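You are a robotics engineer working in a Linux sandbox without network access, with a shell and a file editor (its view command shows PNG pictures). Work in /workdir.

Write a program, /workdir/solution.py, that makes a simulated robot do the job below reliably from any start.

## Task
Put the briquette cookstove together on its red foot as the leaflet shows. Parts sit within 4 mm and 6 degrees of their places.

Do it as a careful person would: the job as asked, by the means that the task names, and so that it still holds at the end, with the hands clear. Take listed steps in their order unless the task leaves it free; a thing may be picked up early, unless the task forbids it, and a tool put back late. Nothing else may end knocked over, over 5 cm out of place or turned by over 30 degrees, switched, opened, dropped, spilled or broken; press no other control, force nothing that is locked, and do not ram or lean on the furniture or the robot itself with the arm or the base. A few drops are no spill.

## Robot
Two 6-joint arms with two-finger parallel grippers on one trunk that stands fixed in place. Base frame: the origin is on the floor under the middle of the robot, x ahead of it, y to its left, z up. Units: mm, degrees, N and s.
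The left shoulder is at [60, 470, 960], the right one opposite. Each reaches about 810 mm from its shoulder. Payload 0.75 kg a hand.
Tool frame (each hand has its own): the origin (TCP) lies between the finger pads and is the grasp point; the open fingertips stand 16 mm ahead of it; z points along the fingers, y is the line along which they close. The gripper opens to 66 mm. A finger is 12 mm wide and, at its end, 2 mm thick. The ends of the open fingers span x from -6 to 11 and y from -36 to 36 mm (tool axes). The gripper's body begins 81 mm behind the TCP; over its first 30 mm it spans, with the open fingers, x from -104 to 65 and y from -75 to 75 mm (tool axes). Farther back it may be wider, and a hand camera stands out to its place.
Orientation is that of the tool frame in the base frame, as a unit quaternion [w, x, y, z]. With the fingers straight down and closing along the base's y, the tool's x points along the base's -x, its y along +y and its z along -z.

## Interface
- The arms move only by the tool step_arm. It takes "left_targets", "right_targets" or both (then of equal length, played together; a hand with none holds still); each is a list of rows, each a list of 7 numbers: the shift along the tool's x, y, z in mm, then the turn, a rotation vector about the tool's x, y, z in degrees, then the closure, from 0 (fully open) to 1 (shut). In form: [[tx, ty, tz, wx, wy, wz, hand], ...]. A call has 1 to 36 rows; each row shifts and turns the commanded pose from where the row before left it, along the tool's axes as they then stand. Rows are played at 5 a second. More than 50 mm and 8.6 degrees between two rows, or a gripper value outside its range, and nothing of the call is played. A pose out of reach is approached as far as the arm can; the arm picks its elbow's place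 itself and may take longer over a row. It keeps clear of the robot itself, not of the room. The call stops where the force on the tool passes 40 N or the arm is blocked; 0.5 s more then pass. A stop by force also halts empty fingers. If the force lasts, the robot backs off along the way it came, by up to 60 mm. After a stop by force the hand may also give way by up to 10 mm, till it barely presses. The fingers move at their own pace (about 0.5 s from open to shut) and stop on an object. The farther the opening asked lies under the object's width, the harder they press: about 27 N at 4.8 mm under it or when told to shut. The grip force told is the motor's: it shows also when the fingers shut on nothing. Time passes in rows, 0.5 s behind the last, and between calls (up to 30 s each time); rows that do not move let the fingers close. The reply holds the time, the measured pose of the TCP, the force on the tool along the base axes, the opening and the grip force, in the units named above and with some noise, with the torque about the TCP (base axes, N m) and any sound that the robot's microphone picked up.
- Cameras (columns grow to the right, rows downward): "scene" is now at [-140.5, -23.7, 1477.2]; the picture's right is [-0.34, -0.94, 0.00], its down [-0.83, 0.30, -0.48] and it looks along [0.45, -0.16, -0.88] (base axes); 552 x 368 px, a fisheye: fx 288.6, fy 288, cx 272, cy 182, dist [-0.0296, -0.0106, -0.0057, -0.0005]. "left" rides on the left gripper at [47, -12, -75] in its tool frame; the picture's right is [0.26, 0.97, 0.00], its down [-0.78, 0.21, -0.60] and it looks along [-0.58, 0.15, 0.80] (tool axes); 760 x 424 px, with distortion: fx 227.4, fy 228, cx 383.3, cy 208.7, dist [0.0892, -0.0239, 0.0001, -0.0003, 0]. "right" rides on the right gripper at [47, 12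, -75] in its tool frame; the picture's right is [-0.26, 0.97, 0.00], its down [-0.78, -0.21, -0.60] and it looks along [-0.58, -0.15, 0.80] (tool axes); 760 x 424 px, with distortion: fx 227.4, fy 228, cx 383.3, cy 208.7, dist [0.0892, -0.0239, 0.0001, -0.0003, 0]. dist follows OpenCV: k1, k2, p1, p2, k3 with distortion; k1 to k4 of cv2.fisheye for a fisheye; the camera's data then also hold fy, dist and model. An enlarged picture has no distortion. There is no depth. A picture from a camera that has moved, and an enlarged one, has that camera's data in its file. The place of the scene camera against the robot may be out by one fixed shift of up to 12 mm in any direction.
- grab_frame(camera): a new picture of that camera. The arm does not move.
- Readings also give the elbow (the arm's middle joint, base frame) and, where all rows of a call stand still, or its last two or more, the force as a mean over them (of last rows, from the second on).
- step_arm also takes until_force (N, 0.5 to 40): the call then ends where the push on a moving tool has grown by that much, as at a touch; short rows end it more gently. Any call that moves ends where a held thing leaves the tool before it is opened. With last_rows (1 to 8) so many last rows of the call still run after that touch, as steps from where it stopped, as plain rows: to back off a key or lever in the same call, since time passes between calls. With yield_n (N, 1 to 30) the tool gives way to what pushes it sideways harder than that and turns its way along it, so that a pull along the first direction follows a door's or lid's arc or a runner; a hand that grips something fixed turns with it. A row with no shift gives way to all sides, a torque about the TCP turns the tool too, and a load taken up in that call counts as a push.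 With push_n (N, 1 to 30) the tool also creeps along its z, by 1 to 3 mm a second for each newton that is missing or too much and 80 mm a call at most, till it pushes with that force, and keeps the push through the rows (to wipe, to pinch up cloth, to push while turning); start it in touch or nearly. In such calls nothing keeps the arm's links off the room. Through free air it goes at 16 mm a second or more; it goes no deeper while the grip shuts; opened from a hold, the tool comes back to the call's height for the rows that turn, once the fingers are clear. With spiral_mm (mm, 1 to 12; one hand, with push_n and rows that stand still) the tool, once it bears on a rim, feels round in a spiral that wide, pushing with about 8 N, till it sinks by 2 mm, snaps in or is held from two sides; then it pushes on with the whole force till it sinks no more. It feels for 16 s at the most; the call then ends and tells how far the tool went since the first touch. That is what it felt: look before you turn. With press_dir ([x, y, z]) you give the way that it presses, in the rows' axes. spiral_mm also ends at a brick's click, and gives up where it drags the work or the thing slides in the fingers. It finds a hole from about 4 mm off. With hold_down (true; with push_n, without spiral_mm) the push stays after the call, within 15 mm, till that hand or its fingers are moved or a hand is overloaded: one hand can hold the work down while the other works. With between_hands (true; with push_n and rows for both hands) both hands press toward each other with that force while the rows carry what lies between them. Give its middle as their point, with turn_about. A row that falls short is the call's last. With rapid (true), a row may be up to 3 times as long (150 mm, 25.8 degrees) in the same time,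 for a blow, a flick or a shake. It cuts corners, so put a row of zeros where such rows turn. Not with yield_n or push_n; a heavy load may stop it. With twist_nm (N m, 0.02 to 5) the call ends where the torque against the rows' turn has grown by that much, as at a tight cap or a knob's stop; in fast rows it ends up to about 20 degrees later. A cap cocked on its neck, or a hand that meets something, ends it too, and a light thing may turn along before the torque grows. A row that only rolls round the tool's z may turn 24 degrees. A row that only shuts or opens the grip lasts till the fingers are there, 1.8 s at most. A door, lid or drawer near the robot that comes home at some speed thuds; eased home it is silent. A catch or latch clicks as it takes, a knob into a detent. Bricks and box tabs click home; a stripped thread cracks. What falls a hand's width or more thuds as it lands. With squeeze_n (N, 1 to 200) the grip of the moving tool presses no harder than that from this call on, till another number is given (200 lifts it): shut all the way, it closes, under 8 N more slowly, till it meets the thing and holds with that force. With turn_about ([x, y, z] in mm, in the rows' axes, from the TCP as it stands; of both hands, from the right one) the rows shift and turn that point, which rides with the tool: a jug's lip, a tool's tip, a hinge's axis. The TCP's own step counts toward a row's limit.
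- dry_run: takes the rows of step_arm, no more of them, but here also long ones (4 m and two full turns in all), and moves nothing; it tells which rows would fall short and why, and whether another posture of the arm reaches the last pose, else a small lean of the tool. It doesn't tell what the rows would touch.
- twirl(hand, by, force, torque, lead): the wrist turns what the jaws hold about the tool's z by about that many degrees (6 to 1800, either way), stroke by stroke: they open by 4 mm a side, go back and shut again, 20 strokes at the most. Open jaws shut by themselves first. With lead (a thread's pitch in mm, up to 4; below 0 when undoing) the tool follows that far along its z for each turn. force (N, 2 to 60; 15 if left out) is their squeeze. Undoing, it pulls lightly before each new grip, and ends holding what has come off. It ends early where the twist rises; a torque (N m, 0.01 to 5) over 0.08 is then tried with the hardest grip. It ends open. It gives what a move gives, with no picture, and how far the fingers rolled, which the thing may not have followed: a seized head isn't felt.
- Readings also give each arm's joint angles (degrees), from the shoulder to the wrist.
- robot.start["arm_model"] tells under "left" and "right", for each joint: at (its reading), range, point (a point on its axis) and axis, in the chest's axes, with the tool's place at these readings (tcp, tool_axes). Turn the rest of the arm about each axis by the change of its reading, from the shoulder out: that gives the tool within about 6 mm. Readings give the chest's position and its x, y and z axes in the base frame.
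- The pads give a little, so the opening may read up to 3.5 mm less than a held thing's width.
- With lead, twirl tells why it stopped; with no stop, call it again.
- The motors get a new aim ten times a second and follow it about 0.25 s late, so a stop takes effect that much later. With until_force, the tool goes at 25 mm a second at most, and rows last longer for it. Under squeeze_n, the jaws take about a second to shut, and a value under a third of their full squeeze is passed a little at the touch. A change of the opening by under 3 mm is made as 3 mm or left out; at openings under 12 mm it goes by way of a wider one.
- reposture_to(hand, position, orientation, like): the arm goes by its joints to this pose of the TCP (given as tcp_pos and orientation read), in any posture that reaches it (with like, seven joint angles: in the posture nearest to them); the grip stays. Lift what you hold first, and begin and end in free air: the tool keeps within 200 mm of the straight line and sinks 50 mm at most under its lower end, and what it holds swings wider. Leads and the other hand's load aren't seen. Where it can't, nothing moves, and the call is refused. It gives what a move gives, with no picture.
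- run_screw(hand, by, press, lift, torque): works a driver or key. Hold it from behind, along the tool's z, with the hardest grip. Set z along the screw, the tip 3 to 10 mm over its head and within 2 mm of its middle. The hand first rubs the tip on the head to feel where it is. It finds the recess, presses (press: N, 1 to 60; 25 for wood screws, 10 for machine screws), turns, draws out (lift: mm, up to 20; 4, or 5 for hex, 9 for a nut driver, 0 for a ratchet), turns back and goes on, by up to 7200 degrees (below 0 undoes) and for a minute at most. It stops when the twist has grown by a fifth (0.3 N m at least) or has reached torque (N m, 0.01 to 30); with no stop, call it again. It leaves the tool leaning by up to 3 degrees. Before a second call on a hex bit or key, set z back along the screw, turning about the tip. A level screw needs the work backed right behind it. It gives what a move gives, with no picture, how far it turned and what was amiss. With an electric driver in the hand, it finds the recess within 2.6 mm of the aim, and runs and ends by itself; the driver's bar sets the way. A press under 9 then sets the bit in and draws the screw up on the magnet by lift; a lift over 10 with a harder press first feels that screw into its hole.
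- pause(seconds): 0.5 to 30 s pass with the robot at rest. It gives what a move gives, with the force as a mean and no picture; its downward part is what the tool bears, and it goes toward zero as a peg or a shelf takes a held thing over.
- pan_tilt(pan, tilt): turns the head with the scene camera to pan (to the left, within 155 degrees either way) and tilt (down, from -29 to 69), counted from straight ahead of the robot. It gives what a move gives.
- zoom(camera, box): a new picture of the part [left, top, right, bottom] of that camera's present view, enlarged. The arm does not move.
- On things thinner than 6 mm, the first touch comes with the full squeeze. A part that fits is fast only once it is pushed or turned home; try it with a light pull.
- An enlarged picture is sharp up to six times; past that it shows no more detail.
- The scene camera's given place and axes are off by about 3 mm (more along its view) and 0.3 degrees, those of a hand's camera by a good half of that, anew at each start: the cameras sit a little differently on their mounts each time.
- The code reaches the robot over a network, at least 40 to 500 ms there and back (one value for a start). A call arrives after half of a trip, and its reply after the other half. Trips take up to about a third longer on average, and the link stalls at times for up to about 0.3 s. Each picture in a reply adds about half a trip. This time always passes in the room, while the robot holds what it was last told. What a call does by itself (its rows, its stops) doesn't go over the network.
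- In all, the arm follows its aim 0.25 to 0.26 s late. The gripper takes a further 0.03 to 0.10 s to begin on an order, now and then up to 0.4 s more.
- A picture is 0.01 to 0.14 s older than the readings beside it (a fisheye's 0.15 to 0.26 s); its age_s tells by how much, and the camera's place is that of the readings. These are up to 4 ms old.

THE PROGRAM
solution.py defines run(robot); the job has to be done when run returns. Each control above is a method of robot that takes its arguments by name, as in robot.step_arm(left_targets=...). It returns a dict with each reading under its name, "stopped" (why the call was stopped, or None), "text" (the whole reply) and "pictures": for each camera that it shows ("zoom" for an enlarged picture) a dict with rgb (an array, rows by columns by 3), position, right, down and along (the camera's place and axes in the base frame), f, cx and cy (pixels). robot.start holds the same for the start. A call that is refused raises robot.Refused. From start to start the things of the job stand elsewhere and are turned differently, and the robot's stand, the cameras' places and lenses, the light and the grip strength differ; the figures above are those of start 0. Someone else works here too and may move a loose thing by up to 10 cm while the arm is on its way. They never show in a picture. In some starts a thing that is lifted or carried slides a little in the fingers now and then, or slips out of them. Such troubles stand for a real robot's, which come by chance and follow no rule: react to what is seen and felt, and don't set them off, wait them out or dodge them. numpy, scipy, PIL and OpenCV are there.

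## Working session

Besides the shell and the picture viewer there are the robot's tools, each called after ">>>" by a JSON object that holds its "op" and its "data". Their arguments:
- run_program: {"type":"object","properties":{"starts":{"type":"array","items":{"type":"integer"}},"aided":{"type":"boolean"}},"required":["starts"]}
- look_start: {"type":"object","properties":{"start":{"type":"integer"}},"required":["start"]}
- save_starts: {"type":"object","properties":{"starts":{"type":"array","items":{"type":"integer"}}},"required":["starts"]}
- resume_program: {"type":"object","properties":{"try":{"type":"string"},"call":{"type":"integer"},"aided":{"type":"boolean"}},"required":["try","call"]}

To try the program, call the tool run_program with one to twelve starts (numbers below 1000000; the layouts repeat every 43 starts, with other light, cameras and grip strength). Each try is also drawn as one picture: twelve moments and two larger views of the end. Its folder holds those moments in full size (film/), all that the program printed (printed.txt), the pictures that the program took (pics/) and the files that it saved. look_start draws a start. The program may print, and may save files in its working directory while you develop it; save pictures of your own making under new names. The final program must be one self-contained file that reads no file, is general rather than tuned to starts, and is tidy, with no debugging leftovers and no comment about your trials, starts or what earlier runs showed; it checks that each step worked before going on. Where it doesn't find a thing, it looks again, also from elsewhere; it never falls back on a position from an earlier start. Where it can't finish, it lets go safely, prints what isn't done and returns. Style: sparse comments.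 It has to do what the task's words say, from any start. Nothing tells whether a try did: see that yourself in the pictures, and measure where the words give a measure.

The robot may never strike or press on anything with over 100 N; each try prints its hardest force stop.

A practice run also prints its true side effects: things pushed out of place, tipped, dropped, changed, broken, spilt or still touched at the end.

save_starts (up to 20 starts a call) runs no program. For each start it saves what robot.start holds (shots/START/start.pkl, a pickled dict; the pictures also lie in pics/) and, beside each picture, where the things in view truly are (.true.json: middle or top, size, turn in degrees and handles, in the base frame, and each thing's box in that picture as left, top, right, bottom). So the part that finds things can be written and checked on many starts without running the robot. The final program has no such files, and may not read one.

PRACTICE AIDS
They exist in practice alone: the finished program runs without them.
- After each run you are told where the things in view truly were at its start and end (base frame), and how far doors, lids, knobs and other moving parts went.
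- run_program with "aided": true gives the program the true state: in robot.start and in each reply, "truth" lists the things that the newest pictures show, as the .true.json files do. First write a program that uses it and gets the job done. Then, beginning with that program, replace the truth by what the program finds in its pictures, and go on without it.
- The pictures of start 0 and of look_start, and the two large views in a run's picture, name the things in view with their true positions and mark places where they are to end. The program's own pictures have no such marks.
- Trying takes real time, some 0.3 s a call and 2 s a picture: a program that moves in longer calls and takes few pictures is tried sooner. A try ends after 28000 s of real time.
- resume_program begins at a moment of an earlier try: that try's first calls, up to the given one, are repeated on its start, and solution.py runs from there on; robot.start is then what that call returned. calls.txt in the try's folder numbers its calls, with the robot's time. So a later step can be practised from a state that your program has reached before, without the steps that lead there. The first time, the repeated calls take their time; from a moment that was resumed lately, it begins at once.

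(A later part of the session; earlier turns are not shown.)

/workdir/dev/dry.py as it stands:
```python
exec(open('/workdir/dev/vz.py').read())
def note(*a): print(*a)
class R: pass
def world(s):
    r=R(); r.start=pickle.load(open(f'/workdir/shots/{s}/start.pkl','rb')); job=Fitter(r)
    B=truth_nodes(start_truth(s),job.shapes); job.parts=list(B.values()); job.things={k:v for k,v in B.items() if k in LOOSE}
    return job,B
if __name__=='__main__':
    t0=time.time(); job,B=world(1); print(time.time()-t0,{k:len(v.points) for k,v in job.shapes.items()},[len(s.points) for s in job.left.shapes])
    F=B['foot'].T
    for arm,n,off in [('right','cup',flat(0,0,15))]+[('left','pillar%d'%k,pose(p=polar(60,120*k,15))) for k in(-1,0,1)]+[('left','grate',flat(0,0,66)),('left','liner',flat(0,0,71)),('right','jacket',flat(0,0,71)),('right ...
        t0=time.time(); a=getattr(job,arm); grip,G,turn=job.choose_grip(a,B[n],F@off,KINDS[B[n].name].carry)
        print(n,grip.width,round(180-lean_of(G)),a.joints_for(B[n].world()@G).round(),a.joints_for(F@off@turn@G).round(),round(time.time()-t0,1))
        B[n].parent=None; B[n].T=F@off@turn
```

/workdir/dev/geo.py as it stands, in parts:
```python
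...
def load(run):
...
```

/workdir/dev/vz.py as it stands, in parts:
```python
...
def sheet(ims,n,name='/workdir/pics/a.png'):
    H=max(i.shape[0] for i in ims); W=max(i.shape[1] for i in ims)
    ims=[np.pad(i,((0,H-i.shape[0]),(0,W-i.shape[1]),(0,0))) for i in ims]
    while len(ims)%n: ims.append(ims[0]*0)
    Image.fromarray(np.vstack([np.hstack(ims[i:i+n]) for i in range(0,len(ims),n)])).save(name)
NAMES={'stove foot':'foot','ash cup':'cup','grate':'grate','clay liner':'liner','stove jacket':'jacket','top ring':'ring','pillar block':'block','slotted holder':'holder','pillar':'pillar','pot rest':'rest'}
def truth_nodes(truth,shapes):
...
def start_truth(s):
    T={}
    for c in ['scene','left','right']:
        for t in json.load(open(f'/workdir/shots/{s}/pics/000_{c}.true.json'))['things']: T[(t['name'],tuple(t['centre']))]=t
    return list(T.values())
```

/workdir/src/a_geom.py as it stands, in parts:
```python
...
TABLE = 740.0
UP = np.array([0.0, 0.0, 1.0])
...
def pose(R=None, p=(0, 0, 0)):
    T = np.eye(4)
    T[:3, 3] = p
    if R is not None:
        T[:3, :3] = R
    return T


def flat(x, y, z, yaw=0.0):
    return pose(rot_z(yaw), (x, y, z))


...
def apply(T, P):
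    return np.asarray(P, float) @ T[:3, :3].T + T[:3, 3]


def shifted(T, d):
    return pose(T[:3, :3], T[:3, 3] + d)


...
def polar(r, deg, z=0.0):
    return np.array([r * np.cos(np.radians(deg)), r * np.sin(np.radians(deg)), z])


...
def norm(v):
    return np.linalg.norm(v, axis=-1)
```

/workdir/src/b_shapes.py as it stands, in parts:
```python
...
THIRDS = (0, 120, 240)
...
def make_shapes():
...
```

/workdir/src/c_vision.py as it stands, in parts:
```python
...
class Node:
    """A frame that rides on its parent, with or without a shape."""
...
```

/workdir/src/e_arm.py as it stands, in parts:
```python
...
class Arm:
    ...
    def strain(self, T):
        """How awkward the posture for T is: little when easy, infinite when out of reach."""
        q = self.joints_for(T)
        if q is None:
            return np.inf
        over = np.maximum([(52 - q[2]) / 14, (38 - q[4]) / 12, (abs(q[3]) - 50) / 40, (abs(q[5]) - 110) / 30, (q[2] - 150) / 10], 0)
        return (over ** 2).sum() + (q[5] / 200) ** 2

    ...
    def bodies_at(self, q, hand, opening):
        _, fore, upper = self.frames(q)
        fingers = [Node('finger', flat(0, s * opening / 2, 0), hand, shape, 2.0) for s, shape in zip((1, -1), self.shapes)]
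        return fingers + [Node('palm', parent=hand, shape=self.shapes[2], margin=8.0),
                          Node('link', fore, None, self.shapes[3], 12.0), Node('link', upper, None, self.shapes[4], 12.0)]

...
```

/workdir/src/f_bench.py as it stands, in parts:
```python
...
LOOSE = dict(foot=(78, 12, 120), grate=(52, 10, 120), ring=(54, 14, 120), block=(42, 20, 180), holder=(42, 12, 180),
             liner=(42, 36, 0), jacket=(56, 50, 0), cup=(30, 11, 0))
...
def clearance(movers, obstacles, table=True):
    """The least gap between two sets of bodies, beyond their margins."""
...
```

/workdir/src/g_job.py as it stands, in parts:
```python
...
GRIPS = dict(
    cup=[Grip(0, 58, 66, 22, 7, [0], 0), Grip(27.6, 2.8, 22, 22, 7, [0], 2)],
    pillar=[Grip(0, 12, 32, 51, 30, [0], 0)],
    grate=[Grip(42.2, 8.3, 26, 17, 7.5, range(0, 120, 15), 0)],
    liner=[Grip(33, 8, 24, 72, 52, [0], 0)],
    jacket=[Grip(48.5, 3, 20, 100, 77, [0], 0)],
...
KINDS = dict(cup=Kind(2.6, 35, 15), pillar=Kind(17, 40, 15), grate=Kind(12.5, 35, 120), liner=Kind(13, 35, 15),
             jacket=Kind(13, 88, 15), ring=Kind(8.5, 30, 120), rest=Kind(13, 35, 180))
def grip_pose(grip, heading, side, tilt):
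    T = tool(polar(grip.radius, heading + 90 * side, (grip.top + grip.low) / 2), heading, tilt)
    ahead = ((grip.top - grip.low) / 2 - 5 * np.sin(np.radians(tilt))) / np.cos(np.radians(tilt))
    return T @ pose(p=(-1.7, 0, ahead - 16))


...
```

```bash
cd /workdir && mkdir -p bak && cp -r src bak/src_011 && cat > dev/pl.py <<'EOF'
import pickle,sys,numpy as np
np.set_printoptions(suppress=True, linewidth=220, precision=2,formatter={'float':'{:5.2f}'.format})
P=pickle.load(open(f'/workdir/runs/{sys.argv[1]}/plays.pkl','rb'))
a,b=int(sys.argv[2]),int(sys.argv[3])
for arm,call,q0,h0,lag,goal,h,q,free,force in P:
    if a<=call<=b: print(arm[0],call,int(free),'mv',goal-q0,'h',h.round(1),'err',q-goal,'lag',lag)
EOF
python dev/pl.py 011_start1 92 110; python dev/pl.py 011_start28 60 76;  python dev/pl.py 011_start28 120 135
```

```text
l 93 1 mv [ 0.16  1.22 -0.24 -0.79 -0.36  0.62] h [ 1.00  1.00 -1.00 -1.00 -1.00  1.00] err [-0.03 -0.11  0.14  0.30 -0.14 -0.50] lag [ 0.03 -0.56 -0.14 -0.37 -0.22  0.10]
l 96 1 mv [-0.13  0.48  0.36 -0.25 -0.65  0.30] h [-1.00  1.00  1.00 -1.00 -1.00  1.00] err [ 0.02  0.07 -0.06 -0.26 -0.20  0.37] lag [ 0.06 -0.47 -0.25 -0.61 -0.12  0.50]
l 97 1 mv [-0.02 -0.06  0.04  0.25  0.21 -0.37] h [-1.00  0.00  1.00  1.00  1.00 -1.00] err [-0.04  0.24 -0.14 -0.13  0.27  0.45] lag [ 0.04 -0.53 -0.21 -0.41  0.04  0.20]
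l 98 1 mv [ 0.04 -0.24  0.13  0.13 -0.27 -0.45] h [-0.40 -1.00  1.00  1.00 -1.00 -1.00] err [-0.00  0.14  0.15  0.02 -0.22 -0.08] lag [ 0.07 -0.72 -0.10 -0.30 -0.17 -0.16]
l 99 1 mv [ 0.00 -0.14 -0.16 -0.03  0.22  0.08] h [-0.40 -1.00 -1.00  0.60  1.00  0.40] err [-0.01  0.13 -0.38  0.02  0.33 -0.06] lag [ 0.08 -0.83 -0.22 -0.32  0.00 -0.09]
l 102 1 mv [-0.18 -0.32  0.85  0.07 -0.68 -0.10] h [-1.00 -1.00  1.00  1.00 -1.00 -1.00] err [ 0.02  0.15  0.32 -0.05 -0.39 -0.08] lag [ 0.08 -0.94  0.08 -0.33 -0.26 -0.04]
l 103 1 mv [-0.02 -0.15 -0.33  0.05  0.40  0.08] h [-1.00 -1.00 -1.00  1.00  1.00  0.40] err [ 0.04  0.29 -0.66  0.26  0.59 -0.10] lag [ 0.07 -1.06 -0.17 -0.29  0.05  0.03]
l 104 1 mv [-0.04 -0.29  0.65 -0.26 -0.59  0.09] h [-1.00 -1.00  1.00 -1.00 -1.00  1.00] err [ 0.02  0.09  0.17 -0.26 -0.29  0.35] lag [ 0.04 -1.29  0.36 -0.50 -0.42  0.11]
l 105 1 mv [-0.02 -0.08 -0.18  0.26  0.30 -0.35] h [-1.00 -1.00 -1.00  1.00  1.00 -1.00] err [-0.03 -0.04  0.28  0.11 -0.21 -0.31] lag [ 0.02 -1.37  0.23 -0.29 -0.19 -0.17]
l 106 0 mv [ 0.03  1.91  0.68 -0.09 -2.61  0.25] h [-0.50  1.00  1.00 -0.60 -1.00  1.00] err [ 0.04 -1.77 -0.66  0.14  0.82 -0.20] lag [ 0.04 -1.34  0.01 -0.37 -0.02  0.08]
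l 107 0 mv [-0.08  1.17 -1.49 -0.16  1.94  0.21] h [ 1.00  1.00 -1.00 -1.00  1.00  1.00] err [ 0.07 -0.52 -0.36 -0.01  0.34  0.02] lag [ 0.04 -1.34  0.01 -0.37 -0.02  0.08]
l 108 0 mv [-0.03  1.14  2.47  0.02 -3.07 -0.04] h [ 0.60  1.00  1.00 -0.70 -1.00  0.40] err [ 0.28 -1.28 -0.73 -0.12  0.38  0.20] lag [ 0.04 -1.34  0.01 -0.37 -0.02  0.08]
r 60 1 mv [ 9.52 -5.26  3.29 -24.92 -4.70 54.14] h [ 1.00 -1.00  1.00 -1.00 -1.00  1.00] err [ 0.09 -0.11  0.24  0.18 -0.56 -0.45] lag [ 0.07 -0.31  0.27 -0.77 -0.58  0.34]
l 61 1 mv [10.30 34.17 -68.19 -57.88 -3.71 121.02] h [ 1.00  1.00  1.00 -1.00 -1.00  1.00] err [ 0.02  0.33 -0.74  0.07  0.67 -0.34] lag [ 0.11 -0.36 -0.22 -0.26  0.16  0.25]
l 64 1 mv [ 0.12  0.20  2.27 -0.38 -2.76  0.81] h [ 1.00  1.00  1.00 -1.00 -1.00  1.00] err [ 0.08  0.47 -0.82 -0.40  0.83  0.51] lag [ 0.09 -0.62  0.37 -0.31 -0.37  0.53]
l 67 1 mv [ 0.02  0.01  1.09  0.14 -1.51 -0.20] h [ 1.00  1.00  1.00  1.00 -1.00 -1.00] err [ 0.01  0.03  0.10  0.33  0.07 -0.20] lag [ 0.03 -1.00  1.03  0.01 -1.03  0.12]
l 68 1 mv [-0.01 -0.02 -0.12 -0.32 -0.07  0.19] h [ 0.80  0.70 -1.00 -1.00 -1.00  1.00] err [ 0.01  0.01  0.11 -0.35 -0.22 -0.01] lag [ 0.02 -1.03  0.95 -0.26 -1.09  0.28]
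l 69 1 mv [-0.01  0.00 -0.12  0.36  0.22  0.01] h [ 0.60  0.70 -1.00  1.00  1.00  1.00] err [ 0.05  0.01  0.08  0.30 -0.21  0.18] lag [ 0.01 -1.03  0.86  0.02 -0.92  0.29]
l 70 1 mv [-0.05 -0.01 -0.09 -0.30  0.21 -0.19] h [-0.20  0.60 -1.00 -1.00  1.00 -1.00] err [ 0.02  0.04 -0.02 -0.13  0.07 -0.04] lag [-0.02 -1.04  0.80 -0.22 -0.75  0.14]
l 73 0 mv [ 0.09  2.09  0.40 -0.27 -2.57  0.50] h [ 1.00  1.00  1.00 -1.00 -1.00  1.00] err [ 0.10 -1.24  0.51 -0.30 -0.36  0.19] lag [-0.04 -1.07  0.82 -0.11 -0.81  0.17]
l 74 0 mv [-0.16  1.31 -2.31  0.61  2.08 -0.59] h [ 1.00  1.00 -1.00 -1.00  1.00  1.00] err [ 0.07 -0.59  1.25  0.05 -0.60  0.22] lag [-0.04 -1.07  0.82 -0.11 -0.81  0.17]
l 75 0 mv [-0.02  0.55  0.51 -0.32 -1.10  0.14] h [ 0.70  1.00  1.00 -1.00 -1.00  1.00] err [ 0.03 -0.24 -0.11  0.18  0.35 -0.26] lag [-0.04 -1.07  0.82 -0.11 -0.81  0.17]
l 120 1 mv [-9.23 43.76 -82.28 -38.01  9.57 104.45] h [-1.00  1.00  1.00  1.00 -1.00 -1.00] err [-0.03  0.74 -0.74  0.20  0.72  0.15] lag [ 0.09 -0.02 -0.04  0.17 -0.06  0.12]
l 123 1 mv [-0.10 -0.43  2.52  0.83 -2.95 -0.83] h [-1.00 -1.00  1.00  1.00 -1.00 -1.00] err [ 0.02  0.12 -0.54 -0.09  0.47  0.35] lag [ 0.12 -0.61  0.56  0.01 -0.63  0.01]
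l 126 1 mv [-0.03  0.32  0.80  0.37 -0.95 -0.52] h [-1.00  1.00  1.00  1.00 -1.00 -1.00] err [-0.05  0.33 -0.27  0.34  0.09 -0.43] lag [ 0.11 -0.70  0.99  0.08 -1.01 -0.27]
l 127 1 mv [ 0.05 -0.32  0.26 -0.35 -0.09  0.44] h [-0.20 -1.00  1.00 -1.00 -1.00  1.00] err [ 0.04  0.04  0.62 -0.19 -0.60  0.20] lag [ 0.15 -0.97  1.21 -0.19 -1.08  0.07]
l 128 1 mv [-0.04 -0.03 -0.63  0.19  0.60 -0.19] h [-0.80 -1.00 -1.00  1.00  1.00 -1.00] err [-0.06  0.02  0.09  0.19  0.14 -0.02] lag [ 0.12 -1.00  0.71 -0.04 -0.60 -0.09]
l 129 1 mv [ 0.06 -0.02 -0.09 -0.19 -0.14  0.03] h [ 0.20 -1.00 -1.00 -1.00 -1.00 -0.50] err [-0.03  0.09 -0.12 -0.13  0.11 -0.11] lag [ 0.17 -1.01  0.64 -0.19 -0.71 -0.07]
l 132 0 mv [ 0.15  1.97  0.60 -0.05 -2.46  0.16] h [ 1.00  1.00  1.00 -1.00 -1.00  1.00] err [ 0.09 -1.16  0.13 -0.04  0.02 -0.02] lag [ 0.19 -1.08  0.74 -0.09 -0.80  0.02]
l 133 0 mv [-0.10  1.33 -2.18 -0.09  1.85  0.20] h [ 1.00  1.00 -1.00 -1.00  1.00  1.00] err [ 0.01 -0.54  0.82  0.28 -0.20 -0.30] lag [ 0.19 -1.08  0.74 -0.09 -0.80  0.02]
l 134 0 mv [-0.00  0.37  1.23 -0.17 -1.68  0.14] h [ 1.00  1.00  1.00 -1.00 -1.00  1.00] err [ 0.07 -0.55 -0.49  0.05  0.36  0.02] lag [ 0.19 -1.08  0.74 -0.09 -0.80  0.02]
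```

```bash
cd /workdir && cat dev/vz.py && cat lay.py | head -40
```

```text
import sys,pickle,glob,time
import numpy as np,cv2
from PIL import Image
np.set_printoptions(suppress=True,linewidth=200,precision=2)
for f in sorted(glob.glob('/workdir/src/[a-y]_*.py')): exec(compile(open(f).read(),f,'exec'))
def draw(view,traces,k=1,flip=None,gam=0.7):
    im=(255*(view.pic['rgb']/255.)**gam).astype(np.uint8)
    if k!=1: im=cv2.resize(im,None,fx=k,fy=k,interpolation=cv2.INTER_CUBIC)
    im=np.ascontiguousarray(im)
    for t in traces:
        if t.view is not view: continue
        t.support()
        for p,o,s,ol in zip(t.uv,t.offset,t.strength,t.outline):
            good=abs(o)<max(1.2,.9*t.scale) and s>.15
            c=((0,255,0) if ol else (0,200,255)) if good else ((255,0,0) if ol else (255,0,255))
            cv2.circle(im,tuple(np.round(((p+.5)*k-.5)*16).astype(int)),14,c,-1,cv2.LINE_AA,4)
    if flip or flip is None and view.size[0]==760: im=im[::-1,::-1]
    return im
def sheet(ims,n,name='/workdir/pics/a.png'):
    H=max(i.shape[0] for i in ims); W=max(i.shape[1] for i in ims)
    ims=[np.pad(i,((0,H-i.shape[0]),(0,W-i.shape[1]),(0,0))) for i in ims]
    while len(ims)%n: ims.append(ims[0]*0)
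    Image.fromarray(np.vstack([np.hstack(ims[i:i+n]) for i in range(0,len(ims),n)])).save(name)
NAMES={'stove foot':'foot','ash cup':'cup','grate':'grate','clay liner':'liner','stove jacket':'jacket','top ring':'ring','pillar block':'block','slotted holder':'holder','pillar':'pillar','pot rest':'rest'}
def truth_nodes(truth,shapes):
    out={}
    for t in truth:
        n=NAMES.get(t['name'])
        if n in (None,'pillar','rest'): continue
        out[n]=Node(n,flat(*t['centre'][:2],TABLE,t['yaw']+90),None,shapes[n])
        if n=='grate': out[n].T=out[n].T@flat(-10,0,0)
    for k in (-1,0,1):
        out['pillar%d'%k]=Node('pillar',flat(0,48*k,6),out['block'],shapes['pillar'])
        out['rest%d'%k]=Node('rest',flat(0,48*k,10),out['holder'],shapes['rest'])
    return out
def qmat(q): return Rotation.from_quat([q[1],q[2],q[3],q[0]]).as_matrix()
import json
def start_truth(s):
    T={}
    for c in ['scene','left','right']:
        for t in json.load(open(f'/workdir/shots/{s}/pics/000_{c}.true.json'))['things']: T[(t['name'],tuple(t['centre']))]=t
    return list(T.values())
import json,pickle,glob,sys
import numpy as np
for s in range(30):
    T={}
    for c in ['scene','left','right']:
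        for t in json.load(open(f'shots/{s}/pics/000_{c}.true.json'))['things']:
            T[(t['name'],tuple(t['centre']))]=t
    st=pickle.load(open(f'shots/{s}/start.pkl','rb'))
    print('---',s,st['head pan, tilt'],st['left_tcp_pos'],st['right_tcp_pos'],st['pictures']['scene']['position'], st['chest position'])
    print('; '.join(f"{t['name']} {[int(x) for x in t['centre']]} {[int(x) for x in t['size']]} y{t['yaw']:.0f}" for t in T.values() if t['name'] not in('pillar','pot rest')))
```

```bash
cd /workdir && cat > dev/lays.py <<'EOF'
exec(open('/workdir/dev/vz.py').read())
shapes=make_shapes(); ims=[]
col=dict(foot=(220,40,40),cup=(150,150,255),grate=(0,0,0),liner=(230,150,60),jacket=(120,120,120),ring=(60,0,120),block=(150,100,0),holder=(0,130,0))
k=0.3
def px(p): return (int((700-p[1])*k),int((850-p[0])*k))
for s in range(30):
    B=truth_nodes(start_truth(s),shapes) if {'pillar block','slotted holder'}<={t['name'] for t in start_truth(s)} else None
    im=np.full((int(700*k),int(1400*k),3),255,np.uint8)
    for x in (300,400,500,600,700): cv2.line(im,px((x,700)),px((x,-700)),(225,225,225))
    cv2.line(im,px((850,0)),px((150,0)),(225,225,225))
    for sd in (1,-1): cv2.circle(im,px((60,470*sd)),int(640*k),(180,230,180))
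    for t in start_truth(s):
        n=NAMES.get(t['name'])
        if n not in col: continue
        T=flat(*t['centre'][:2],740,t['yaw']+90)
        if n=='grate': T=T@flat(-10,0,0)
        h=cv2.convexHull(np.array([px(p) for p in apply(T,shapes[n].corners)]))
        cv2.fillPoly(im,[h],col[n])
        if n=='foot':
            for a in THIRDS: cv2.circle(im,px(apply(T,polar(60,a))),3,(0,0,0),-1)
    cv2.putText(im,str(s),(5,20),0,.7,(0,0,0),2); cv2.rectangle(im,(0,0),im.shape[1::-1],(0,0,0))
    ims.append(im)
sheet(ims,4)
EOF
python dev/lays.py
```

```text
(no output)
```

View /workdir/pics/a.png

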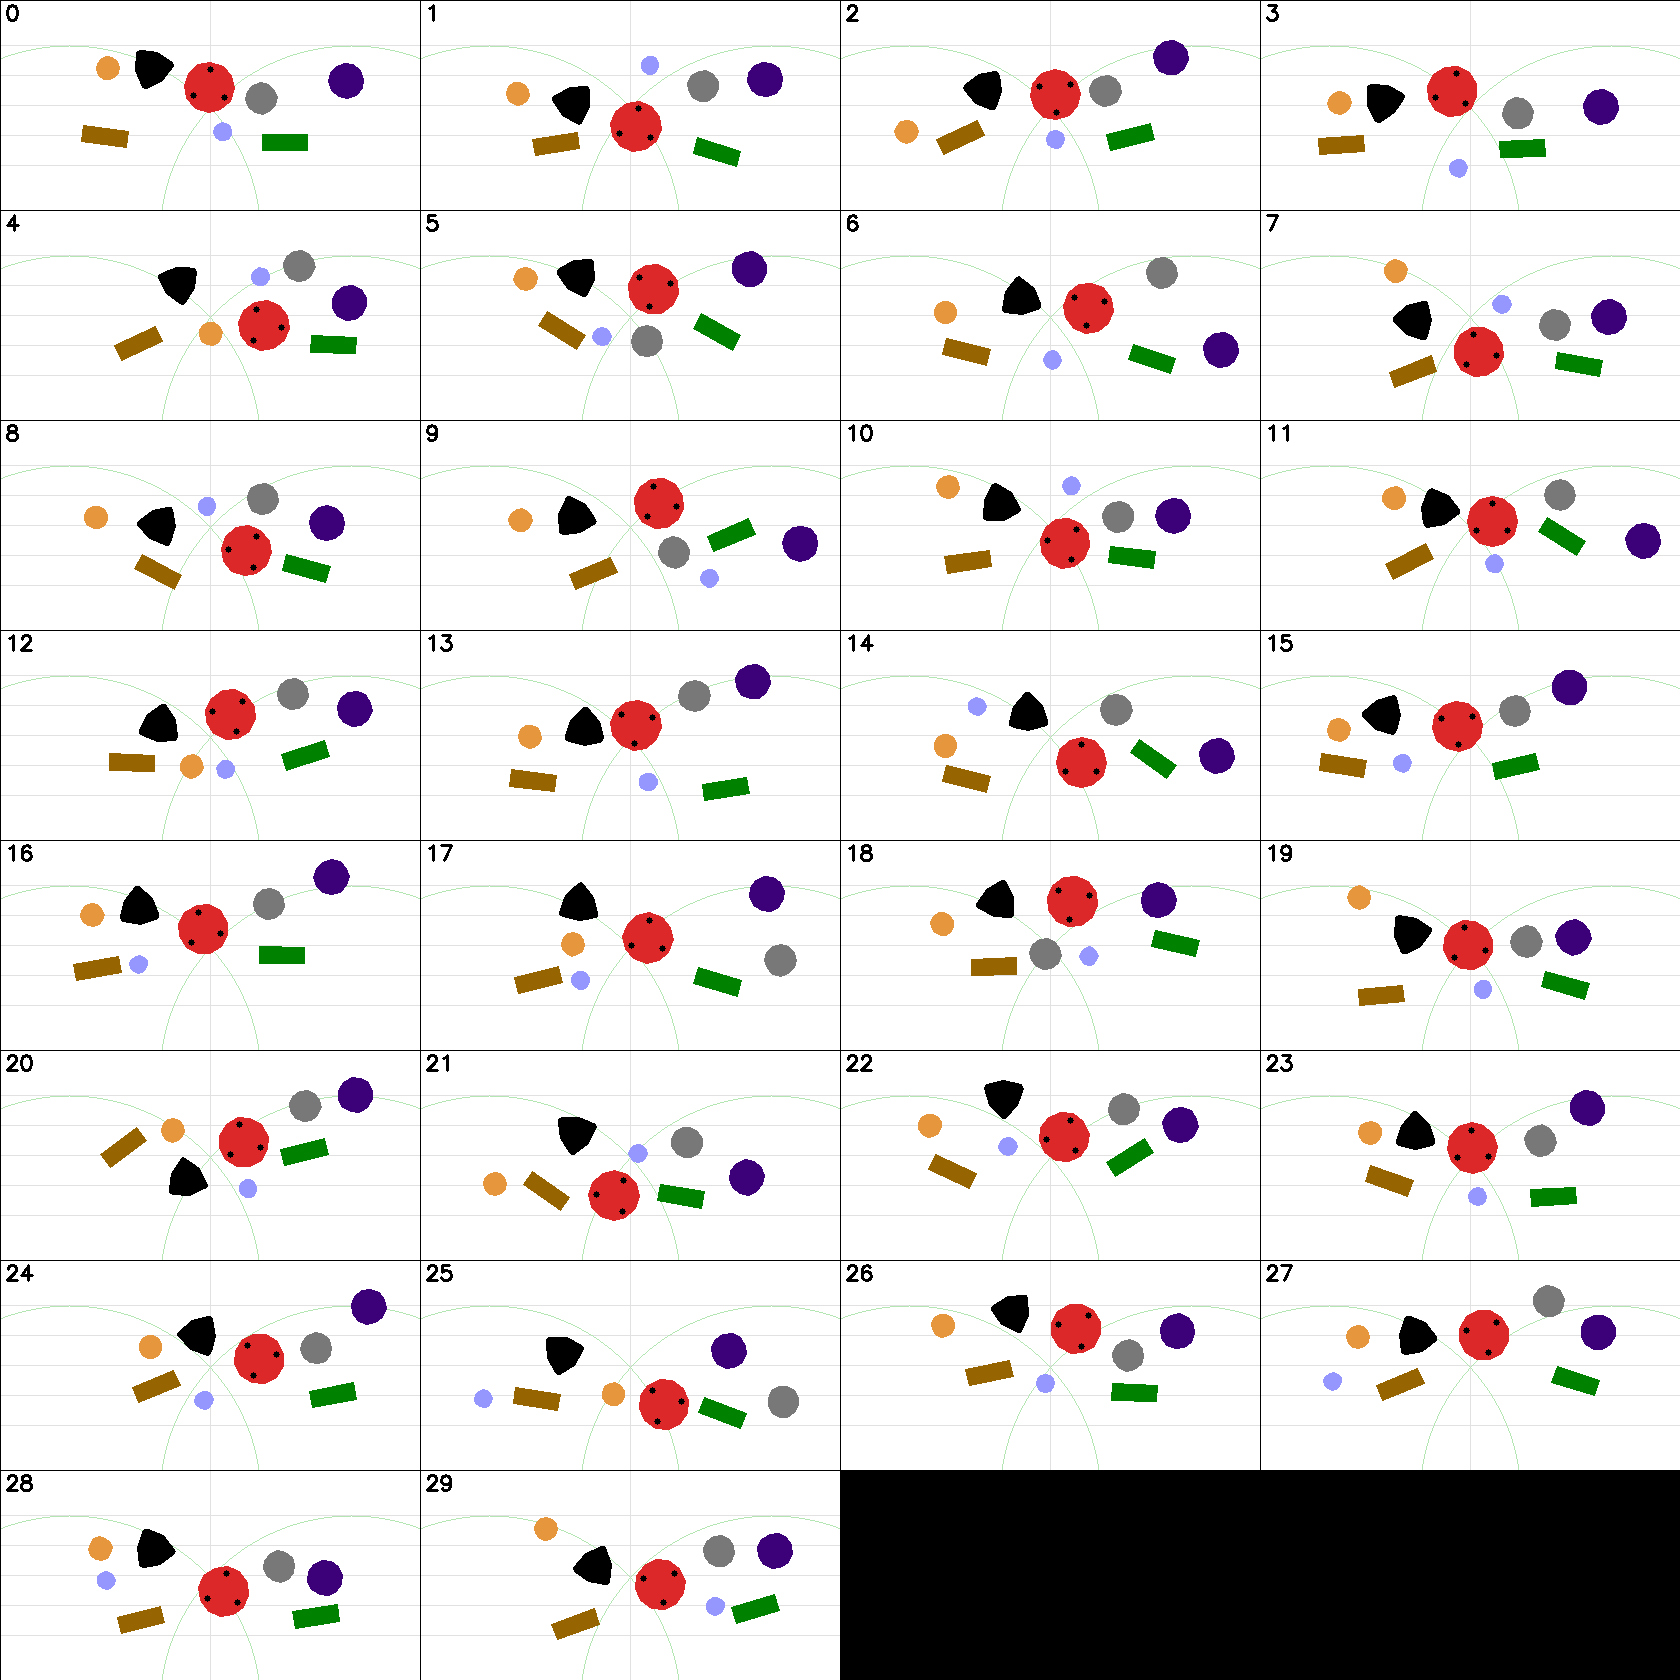

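```bash
cd /workdir && cat > dev/pl2.py <<'EOF'
import pickle,sys,numpy as np,glob
np.set_printoptions(suppress=True, linewidth=220, precision=2,formatter={'float':'{:6.2f}'.format})
PLAY=np.array([0.16, 0.95, 0.3, 0.12, 0.12, 0.1])
for run in sys.argv[1:]:
  P=pickle.load(open(f'/workdir/runs/{run}/plays.pkl','rb'))
  for side in ('left','right'):
    R=[(q,q-q0,h,q-(goal+lag+PLAY*h)) for arm,call,q0,h0,lag,goal,h,q,free,force in P if arm==side and free]
    q,mv,h,e=map(np.array,zip(*R))
    print(run,side,len(q))
    for j in range(6):
        s=''
        for d in (1,-1):
            for lo,hi in((0.15,0.6),(0.6,3),(3,999)):
                m=(mv[:,j]*d>lo)&(mv[:,j]*d<=hi)&(h[:,j]*d>.9)
                s+=' | %+d %4.1f n%2d %5.2f±%.2f'%(d,lo,m.sum(),e[m,j].mean() if m.any() else 0,e[m,j].std() if m.any() else 0)
        print(j,s)
    if side=='left' and run==sys.argv[1]:
        for a,b,c in zip(q,mv,e):
            if abs(b[2])>.5: print(a[[1,2,4]],b[[1,2,4]],c[[1,2,4]])
EOF
python dev/pl2.py 011_start28 011_start1 2>&1 | head -120
```

```text
011_start28 left 79
0  | +1  0.1 n 9 -0.23±0.06 | +1  0.6 n 1 -0.17±0.00 | +1  3.0 n 8 -0.02±0.39 | -1  0.1 n 6  0.04±0.12 | -1  0.6 n 0  0.00±0.00 | -1  3.0 n 9  0.05±0.10
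1  | +1  0.1 n 9 -0.04±0.85 | +1  0.6 n 7  0.08±0.86 | +1  3.0 n18 -0.51±0.50 | -1  0.1 n 5  2.05±0.68 | -1  0.6 n 7  2.54±0.48 | -1  3.0 n12  1.48±0.55
2  | +1  0.1 n10 -0.70±0.42 | +1  0.6 n18 -0.92±0.58 | +1  3.0 n10 -0.42±0.54 | -1  0.1 n 7 -0.10±0.59 | -1  0.6 n11 -0.07±0.58 | -1  3.0 n 6 -0.57±1.63
3  | +1  0.1 n10 -0.18±0.39 | +1  0.6 n 9 -0.55±0.64 | +1  3.0 n13 -0.56±0.45 | -1  0.1 n14 -0.02±0.42 | -1  0.6 n 5 -0.01±0.22 | -1  3.0 n 9 -0.08±0.34
4  | +1  0.1 n 3  0.99±0.22 | +1  0.6 n 1  0.62±0.00 | +1  3.0 n19  0.16±0.55 | -1  0.1 n 6  0.77±0.22 | -1  0.6 n17  0.83±0.41 | -1  3.0 n18  0.47±0.34
5  | +1  0.1 n11 -0.07±0.19 | +1  0.6 n 7 -0.15±0.17 | +1  3.0 n11 -0.11±0.44 | -1  0.1 n11  0.26±0.37 | -1  0.6 n 7  0.57±0.48 | -1  3.0 n13  0.39±0.35
[-20.61 116.70  83.71] [-28.49  37.71  -9.99] [  1.19  -0.06   0.15]
[ 28.88 103.92  44.90] [ 49.49 -12.78 -38.81] [ -0.57   0.15   0.30]
[ 31.09 106.29  43.91] [  2.35   2.05  -0.73] [ -0.81  -0.57   0.25]
[ 34.63 106.08  42.40] [  3.26  -0.69  -1.08] [ -0.65  -0.00   0.36]
[ 52.36  58.94  45.09] [ 22.73 -47.22  -1.13] [ -0.33  -0.14   0.79]
[ 53.89  60.19  40.86] [ -0.07   1.18  -0.97] [ -0.35  -0.17   0.21]
[ 53.26  58.62  44.09] [ -2.15  -0.62   3.61] [  2.46  -0.15   0.68]
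[ 17.42 115.09  48.92] [-35.92  56.66   4.74] [  1.18  -0.40  -0.08]
[ 57.09  46.46  43.60] [ 34.50 -68.93  -3.04] [ -0.26  -0.82   0.63]
[ 57.87  47.64  41.84] [  0.67   1.45  -1.93] [  0.14  -1.49   1.32]
[ 57.82  49.00  40.22] [  0.04   1.19  -1.43] [  0.08  -1.23   1.23]
[ 56.47  47.53  43.27] [ -3.34  -1.39   5.45] [  2.84  -0.45   0.55]
[ 10.70 116.53  47.06] [-45.85  69.30   3.56] [  1.26  -0.56   0.18]
[ 21.11 118.54  36.16] [  5.76   1.61  -7.12] [ -0.87  -0.39   0.47]
[ 15.68 117.67  42.46] [ -5.50  -0.82   6.21] [  1.20   0.66  -0.40]
[ 50.44  53.18  69.89] [ 34.73 -64.39  27.40] [ -0.49   0.34   0.21]
[ 51.28  53.37  68.35] [  0.53   0.71  -1.76] [ -0.22  -1.16   0.85]
[ 51.25  53.87  68.17] [ -0.04   0.50  -0.17] [  1.88  -1.38   1.06]
[ 51.14  54.84  67.05] [ -0.35   1.35  -1.27] [  1.61  -1.21   1.02]
[ 49.63  54.32  69.40] [ -3.04  -1.89   5.50] [  2.21   0.25  -0.08]
[  6.82 126.85  48.55] [-42.96  72.87 -20.97] [ -1.05  -0.56   0.24]
[ 11.86 127.94  44.74] [  5.04   1.04  -3.80] [ -1.05  -0.14   0.06]
[ 12.48 127.63  44.73] [ -6.71  -0.84   5.46] [  0.99   0.34  -0.07]
[ 56.86  44.69  55.06] [ 44.50 -83.02  10.29] [ -0.19  -1.00   0.90]
[ 56.75  46.35  52.64] [ -0.31   1.98  -2.48] [  1.68  -1.40   1.22]
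[ 57.58  46.52  51.93] [  0.65   0.52  -0.86] [  0.09  -1.56   1.22]
[ 57.30  47.41  51.24] [ -0.29   0.88  -0.69] [  1.96  -0.88   0.60]
[ 57.28  46.87  51.98] [ -0.01  -0.54   0.74] [  1.97  -0.32   0.62]
[ 56.11  43.86  55.74] [ -2.80  -2.60   5.80] [  2.74  -0.37   0.32]
[ 44.89  69.61  50.26] [-11.39  26.16  -5.71] [ -0.76  -0.15   0.16]
[ 48.70  67.99  51.00] [ -2.30  -0.84   4.60] [  3.09   0.03   0.43]
[ 53.47  42.26  71.10] [  4.72 -25.58  20.01] [ -0.09  -0.39   0.49]
[ 54.58  43.48  69.37] [  0.68   2.05  -2.18] [  0.07  -0.63   0.68]
[ 54.66  43.93  68.71] [ -0.13   0.84  -0.84] [  0.92  -1.16   1.12]
[ 54.87  44.64  68.12] [  0.21   0.71  -0.59] [  0.14  -0.92   0.90]
[ 54.83  42.46  69.99] [ -1.08  -2.27   3.22] [  2.53  -0.10   0.12]
[ 30.99  84.10  48.89] [-23.98  41.94 -21.20] [ -0.74  -0.33   0.83]
[ 34.38  85.28  45.00] [  3.43   1.04  -3.73] [ -0.58  -0.39   0.78]
[ 37.39  86.16  41.12] [  3.07   0.76  -3.77] [ -0.51  -0.44   0.74]
[ 34.41  85.24  46.11] [ -3.00  -1.18   5.34] [  2.47   0.57   0.04]
[ 59.18  20.38  86.23] [ 24.85 -64.96  40.27] [  1.23  -3.91   1.86]
[ 57.58  27.90  81.20] [ -1.79   7.46  -5.12] [  2.97  -1.88   1.27]
[ 57.67  28.90  81.21] [  0.09   1.00   0.00] [  3.07  -1.37   0.85]
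[ 57.75  28.56  81.26] [  0.25  -0.62   0.27] [  3.56  -3.20   2.33]
[ 57.18  30.43  79.67] [ -0.57   1.87  -1.60] [  3.40  -2.53   1.69]
[ 57.01  31.00  79.46] [ -0.17   0.57  -0.20] [  2.20  -1.26   0.92]
[ 57.29  30.44  80.05] [  0.27  -0.56   0.59] [  1.37  -1.26   1.02]
[ 57.49  29.78  80.41] [  0.26  -0.77   0.55] [  1.50  -1.58   1.23]
[ 57.65  27.23  82.55] [  1.24  -7.80   6.98] [  2.00  -1.26   0.89]
[ 18.22  98.28  54.78] [-39.25  70.87 -27.51] [ -0.76  -0.23   0.17]
[ 14.72  91.20  61.07] [ -3.91  -7.09   6.11] [  1.24   0.74  -0.54]
[ 11.70  92.19  50.68] [ -2.69   1.79 -10.75] [  1.52  -0.53   0.51]
[ 26.10  70.55  79.31] [ 15.12 -21.86  28.78] [ -0.71   0.51  -0.33]
[ 16.89  81.50  74.45] [ -9.70  11.41  -4.98] [  1.60  -0.30   0.04]
[-21.72 117.98  85.69] [-38.08  36.18  11.40] [  0.77   0.25  -0.38]
011_start28 right 66
0  | +1  0.1 n 6 -0.10±0.06 | +1  0.6 n 3 -0.07±0.15 | +1  3.0 n 8 -0.14±0.09 | -1  0.1 n 3  0.33±0.08 | -1  0.6 n 0  0.00±0.00 | -1  3.0 n 8 -0.13±0.46
1  | +1  0.1 n 5 -0.44±0.31 | +1  0.6 n 4 -0.56±0.25 | +1  3.0 n12 -0.48±0.35 | -1  0.1 n 5  2.18±0.09 | -1  0.6 n 6  2.08±0.38 | -1  3.0 n 8  1.43±0.41
2  | +1  0.1 n 5 -0.56±0.11 | +1  0.6 n17 -0.77±0.35 | +1  3.0 n12 -0.57±0.32 | -1  0.1 n 7 -0.27±0.48 | -1  0.6 n 5  0.01±0.46 | -1  3.0 n10 -0.04±0.46
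3  | +1  0.1 n 9  0.03±0.20 | +1  0.6 n 9  0.85±0.53 | +1  3.0 n 8  0.65±0.37 | -1  0.1 n 5  0.36±0.42 | -1  0.6 n 5  0.74±0.51 | -1  3.0 n 7  0.77±0.38
4  | +1  0.1 n 6  0.50±0.33 | +1  0.6 n 1  0.86±0.00 | +1  3.0 n14  0.16±0.31 | -1  0.1 n 5  0.66±0.40 | -1  0.6 n10  0.74±0.22 | -1  3.0 n21  0.52±0.23
5  | +1  0.1 n 6 -0.09±0.10 | +1  0.6 n 6 -0.48±0.54 | +1  3.0 n 8 -0.72±0.27 | -1  0.1 n 7  0.13±0.18 | -1  0.6 n 7 -0.48±0.34 | -1  3.0 n10 -0.30±0.32
011_start1 left 44
0  | +1  0.1 n 5 -0.07±0.04 | +1  0.6 n 0  0.00±0.00 | +1  3.0 n 5  0.07±0.28 | -1  0.1 n 6  0.08±0.08 | -1  0.6 n 2  0.19±0.04 | -1  3.0 n 4  0.10±0.05
1  | +1  0.1 n 3 -0.27±0.14 | +1  0.6 n 3 -0.48±0.32 | +1  3.0 n 9 -0.57±0.23 | -1  0.1 n 4  1.90±0.34 | -1  0.6 n 1  2.87±0.00 | -1  3.0 n 8  1.44±0.42
2  | +1  0.1 n 6 -0.34±0.28 | +1  0.6 n11 -0.29±0.22 | +1  3.0 n 5 -0.35±0.21 | -1  0.1 n 2  0.23±0.09 | -1  0.6 n 7  0.19±0.33 | -1  3.0 n 3  0.07±0.48
3  | +1  0.1 n10  0.17±0.21 | +1  0.6 n 5  0.14±0.38 | +1  3.0 n 3  0.04±0.29 | -1  0.1 n 4  0.47±0.20 | -1  0.6 n 4  0.00±0.59 | -1  3.0 n 4  0.12±0.13
4  | +1  0.1 n 4  0.21±0.08 | +1  0.6 n 2  0.44±0.02 | +1  3.0 n 7 -0.03±0.32 | -1  0.1 n 6  0.42±0.32 | -1  0.6 n10  0.14±0.13 | -1  3.0 n 9  0.25±0.21
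5  | +1  0.1 n 8 -0.03±0.16 | +1  0.6 n 2 -0.23±0.00 | +1  3.0 n 7 -0.01±0.34 | -1  0.1 n 9  0.04±0.17 | -1  0.6 n 4  0.19±0.14 | -1  3.0 n 3  0.07±0.43
011_start1 right 15
0  | +1  0.1 n 1  0.07±0.00 | +1  0.6 n 1  0.01±0.00 | +1  3.0 n 1 -0.10±0.00 | -1  0.1 n 3  0.19±0.06 | -1  0.6 n 2  0.20±0.10 | -1  3.0 n 4 -0.07±0.45
1  | +1  0.1 n 2 -0.61±0.08 | +1  0.6 n 2 -0.63±0.11 | +1  3.0 n 2 -0.64±0.16 | -1  0.1 n 0  0.00±0.00 | -1  0.6 n 1  1.28±0.00 | -1  3.0 n 4  1.70±0.58
2  | +1  0.1 n 2 -0.53±0.06 | +1  0.6 n 2 -0.61±0.33 | +1  3.0 n 5 -0.24±0.32 | -1  0.1 n 2  0.42±0.08 | -1  0.6 n 3  0.32±0.28 | -1  3.0 n 0  0.00±0.00
3  | +1  0.1 n 0  0.00±0.00 | +1  0.6 n 2  0.60±0.55 | +1  3.0 n 5  0.56±0.72 | -1  0.1 n 0  0.00±0.00 | -1  0.6 n 2  0.74±0.33 | -1  3.0 n 3  0.67±0.54
4  | +1  0.1 n 2  0.01±0.09 | +1  0.6 n 3 -0.01±0.18 | +1  3.0 n 1 -0.26±0.00 | -1  0.1 n 0  0.00±0.00 | -1  0.6 n 5  0.25±0.19 | -1  3.0 n 2  0.39±0.07
5  | +1  0.1 n 1 -0.34±0.00 | +1  0.6 n 3 -0.32±0.39 | +1  3.0 n 3 -0.46±0.55 | -1  0.1 n 0  0.00±0.00 | -1  0.6 n 1  0.24±0.00 | -1  3.0 n 6 -0.33±0.62
```

```bash
cd /workdir && cat > dev/reach.py <<'EOF'
exec(open('/workdir/dev/dry.py').read().split("if __name__")[0])
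job,B=world(1)
def best(arm,name,W,lift,tilts=range(0,64,9)):
    """least strain per tilt, no obstacles"""
    out=[]
    turns=[flat(0,0,0,a) for a in range(0,360,KINDS[name].period)]
    b=(np.inf,None,None)
    for gi,grip in enumerate(GRIPS[name]):
        for h,side,tilt in product(grip.headings,(1,-1) if grip.radius else (1,),tilts):
            G=grip_pose(grip,h,side,tilt)
            if (name,gi,h,side,tilt) not in OK: OK[name,gi,h,side,tilt]=clearance(arm.bodies_at(arm.q,Node('hand',G),grip.opening)[:3],[Node(name,shape=job.shapes[name])],False)>0
            if not OK[name,gi,h,side,tilt]: continue
            s=min(max(arm.strain(shifted(W@S@G,UP*z)) for z in (0,lift)) for S in turns)
            b=min(b,(s,tilt,gi))
    return b
OK={}
a=job.right
for name,z,lift,off in [('cup',0,55,0),('pillar',14,40,60),('grate',0,55,0),('grate',66,35,0),('liner',0,55,0),('liner',71,35,0),('jacket',0,55,0),('jacket',71,88,0),('ring',0,55,0),('ring',162,30,0),('rest',176,35,40)]:
    s=''
    for d in (580,610,640,670,700,730):
        r=[best(a,name,flat(*(a.shoulder+polar(d,45))[:2],TABLE+z,45+yaw)@pose(p=(off,0,0)),lift) for yaw in ((0,15,30,45,60) if name in('rest',) else (0,))]
        w=max(r,key=lambda x:x[0]); s+=' | %d %4.1f t%s'%(d,w[0],w[1])
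    print('%-7s %3d'%(name,z),s)
print({n:max(k[4] for k in OK if k[0]==n and OK[k]) for n in GRIPS})
EOF
python dev/reach.py
```

```text
Traceback (most recent call last):
  File "/workdir/dev/reach.py", line 21, in <module>
    r=[best(a,name,flat(*(a.shoulder+polar(d,45))[:2],TABLE+z,45+yaw)@pose(p=(off,0,0)),lift) for yaw in ((0,15,30,45,60) if name in('rest',) else (0,))]
       ~~~~^^^^^^^^^^^^^^^^^^^^^^^^^^^^^^^^^^^^^^^^^^^^^^^^^^^^^^^^^^^^^^^^^^^^^^^^^^^^^^^^^^
  File "/workdir/dev/reach.py", line 14, in best
    b=min(b,(s,tilt,gi))
TypeError: '<' not supported between instances of 'int' and 'NoneType'
```

```bash
cd /workdir && sed -i 's/b=(np.inf,None,None)/b=(np.inf,-1,-1)/' dev/reach.py && python dev/reach.py
```

```text
cup       0  | 580  0.0 t9 | 610  0.0 t18 | 640  0.0 t27 | 670  0.1 t27 | 700  0.4 t45 | 730  inf t-1
pillar   14  | 580  0.0 t27 | 610  0.1 t36 | 640  0.3 t36 | 670  1.3 t45 | 700  inf t-1 | 730  inf t-1
grate     0  | 580  0.0 t9 | 610  0.0 t18 | 640  0.0 t18 | 670  0.0 t27 | 700  0.1 t36 | 730  1.4 t45
grate    66  | 580  0.0 t9 | 610  0.0 t18 | 640  0.0 t27 | 670  0.0 t36 | 700  0.1 t36 | 730  0.4 t45
liner     0  | 580  0.0 t9 | 610  0.0 t18 | 640  0.2 t18 | 670  inf t-1 | 700  inf t-1 | 730  inf t-1
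liner    71  | 580  0.0 t18 | 610  0.0 t18 | 640  0.8 t18 | 670  inf t-1 | 700  inf t-1 | 730  inf t-1
jacket    0  | 580  0.0 t9 | 610  0.0 t18 | 640  0.0 t27 | 670  0.2 t27 | 700  inf t-1 | 730  inf t-1
jacket   71  | 580  0.0 t18 | 610  0.0 t27 | 640  0.1 t27 | 670  inf t-1 | 700  inf t-1 | 730  inf t-1
ring      0  | 580  0.0 t9 | 610  0.2 t27 | 640  0.6 t45 | 670  inf t-1 | 700  inf t-1 | 730  inf t-1
ring    162  | 580  0.1 t27 | 610  0.2 t45 | 640  0.5 t63 | 670  inf t-1 | 700  inf t-1 | 730  inf t-1
rest    176  | 580  0.1 t36 | 610  0.1 t45 | 640  0.2 t54 | 670  1.1 t63 | 700  inf t-1 | 730  inf t-1
{'cup': 63, 'pillar': 63, 'grate': 45, 'liner': 18, 'jacket': 27, 'ring': 63, 'rest': 63}
```

```bash
cd /workdir && cat > dev/dist.py <<'EOF'
exec(open('/workdir/dev/vz.py').read())
D={}
for s in range(30):
    for t in start_truth(s):
        n=NAMES.get(t['name'])
        if n in LOOSE:
            d=[norm(np.array(t['centre'][:2])-(60,470*k)) for k in (1,-1)]
            D.setdefault(n,{})[s]=(int(min(d)),'LR'[int(np.argmin(d))])
for n,v in D.items():
    o=sorted(v.items(),key=lambda x:-x[1][0]); print(n,len(v),' '.join('%d:%d%s'%(s,*d) for s,d in o[:7]),'...',' '.join('%d:%d%s'%(s,*d) for s,d in o[-3:]))
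EOF
python dev/dist.py; python - <<'EOF'
import json
for t in json.load(open('/workdir/shots/4/pics/000_scene.true.json'))['things']: print(t)
EOF
```

```text
foot 30 18:705R 27:686R 0:684L 26:679R 16:665L 5:656R 2:654R ... 4:497R 8:497R 25:471R
cup 30 1:699R 10:696R 8:680L 4:642R 21:627R 7:598R 26:592L ... 29:383R 9:332R 25:328L
grate 30 26:702L 22:698L 24:688L 4:667L 18:666L 17:657L 14:637L ... 8:526L 7:505L 3:477L
liner 30 7:626L 20:626L 29:623L 19:606L 4:600R 26:582L 10:581L ... 14:421L 2:351L 21:344L
jacket 30 27:684R 16:637R 22:632R 4:628R 13:624R 20:622R 18:612L ... 7:447R 17:390R 25:319R
ring 30 16:669R 20:640R 24:636R 13:620R 15:614R 17:611R 23:602R ... 14:380R 21:373R 6:339R
block 30 20:499L 26:492L 24:469L 18:464L 5:458L 9:445L 27:443L ... 13:322L 19:322L 3:309L
holder 30 22:477R 20:475R 16:466R 15:461R 18:446R 11:433R 9:426R ... 6:320R 13:301R 7:295R
{'name': 'stove foot', 'centre': [464.0, -180.0, 756.0], 'size': [160.0, 160.0, 32.0], 'yaw': 173.0, 'tilt': 0, 'foot_top_z': [740.0, 772.0], 'box': [271, 178, 319, 216]}
{'name': 'ash cup', 'centre': [627.0, -168.0, 751.0], 'size': [58.0, 58.0, 22.0], 'yaw': -47.0, 'tilt': 0, 'foot_top_z': [740.0, 762.0], 'box': [276, 155, 292, 170]}
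{'name': 'pillar', 'centre': [386.0, 282.0, 778.0], 'size': [12.0, 12.0, 64.0], 'yaw': -66.0, 'tilt': 0, 'foot_top_z': [746.0, 810.0]}
{'name': 'pillar', 'centre': [424.0, 194.0, 778.0], 'size': [12.0, 12.0, 64.0], 'yaw': -66.0, 'tilt': 0, 'foot_top_z': [746.0, 810.0]}
{'name': 'grate', 'centre': [612.0, 95.0, 749.0], 'size': [127.0, 124.0, 18.0], 'yaw': -140.0, 'tilt': 0, 'foot_top_z': [740.0, 758.0], 'box': [193, 163, 221, 189]}
{'name': 'clay liner', 'centre': [437.0, -3.0, 776.0], 'size': [74.0, 74.0, 72.0], 'yaw': 40.0, 'tilt': 0, 'foot_top_z': [740.0, 812.0], 'box': [230, 187, 254, 219]}
{'name': 'stove jacket', 'centre': [664.0, -298.0, 790.0], 'size': [100.0, 100.0, 100.0], 'yaw': -157.0, 'tilt': 0, 'foot_top_z': [740.0, 840.0], 'box': [303, 126, 327, 163]}
{'name': 'top ring', 'centre': [540.0, -465.0, 755.0], 'size': [112.0, 112.0, 31.0], 'yaw': -101.0, 'tilt': 0, 'foot_top_z': [740.0, 771.0], 'box': [352, 158, 380, 183]}
{'name': 'pot rest', 'centre': [403.0, -364.0, 770.0], 'size': [6.0, 42.0, 40.0], 'yaw': -92.0, 'tilt': 0, 'foot_top_z': [750.0, 790.0], 'box': [352, 191, 358, 205]}
{'name': 'pot rest', 'centre': [401.0, -412.0, 770.0], 'size': [6.0, 42.0, 40.0], 'yaw': -92.0, 'tilt': 0, 'foot_top_z': [750.0, 790.0], 'box': [364, 190, 370, 203]}
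{'name': 'pot rest', 'centre': [399.0, -460.0, 770.0], 'size': [6.0, 42.0, 40.0], 'yaw': -92.0, 'tilt': 0, 'foot_top_z': [750.0, 790.0], 'box': [377, 190, 383, 201]}
{'name': 'pillar block', 'centre': [405.0, 238.0, 753.0], 'size': [150.0, 55.0, 26.0], 'yaw': -66.0, 'tilt': 0, 'foot_top_z': [740.0, 766.0], 'box': [146, 204, 195, 241]}
{'name': 'slotted holder', 'centre': [401.0, -412.0, 751.0], 'size': [150.0, 55.0, 22.0], 'yaw': -92.0, 'tilt': 0, 'foot_top_z': [740.0, 762.0], 'box': [343, 195, 388, 213]}
```

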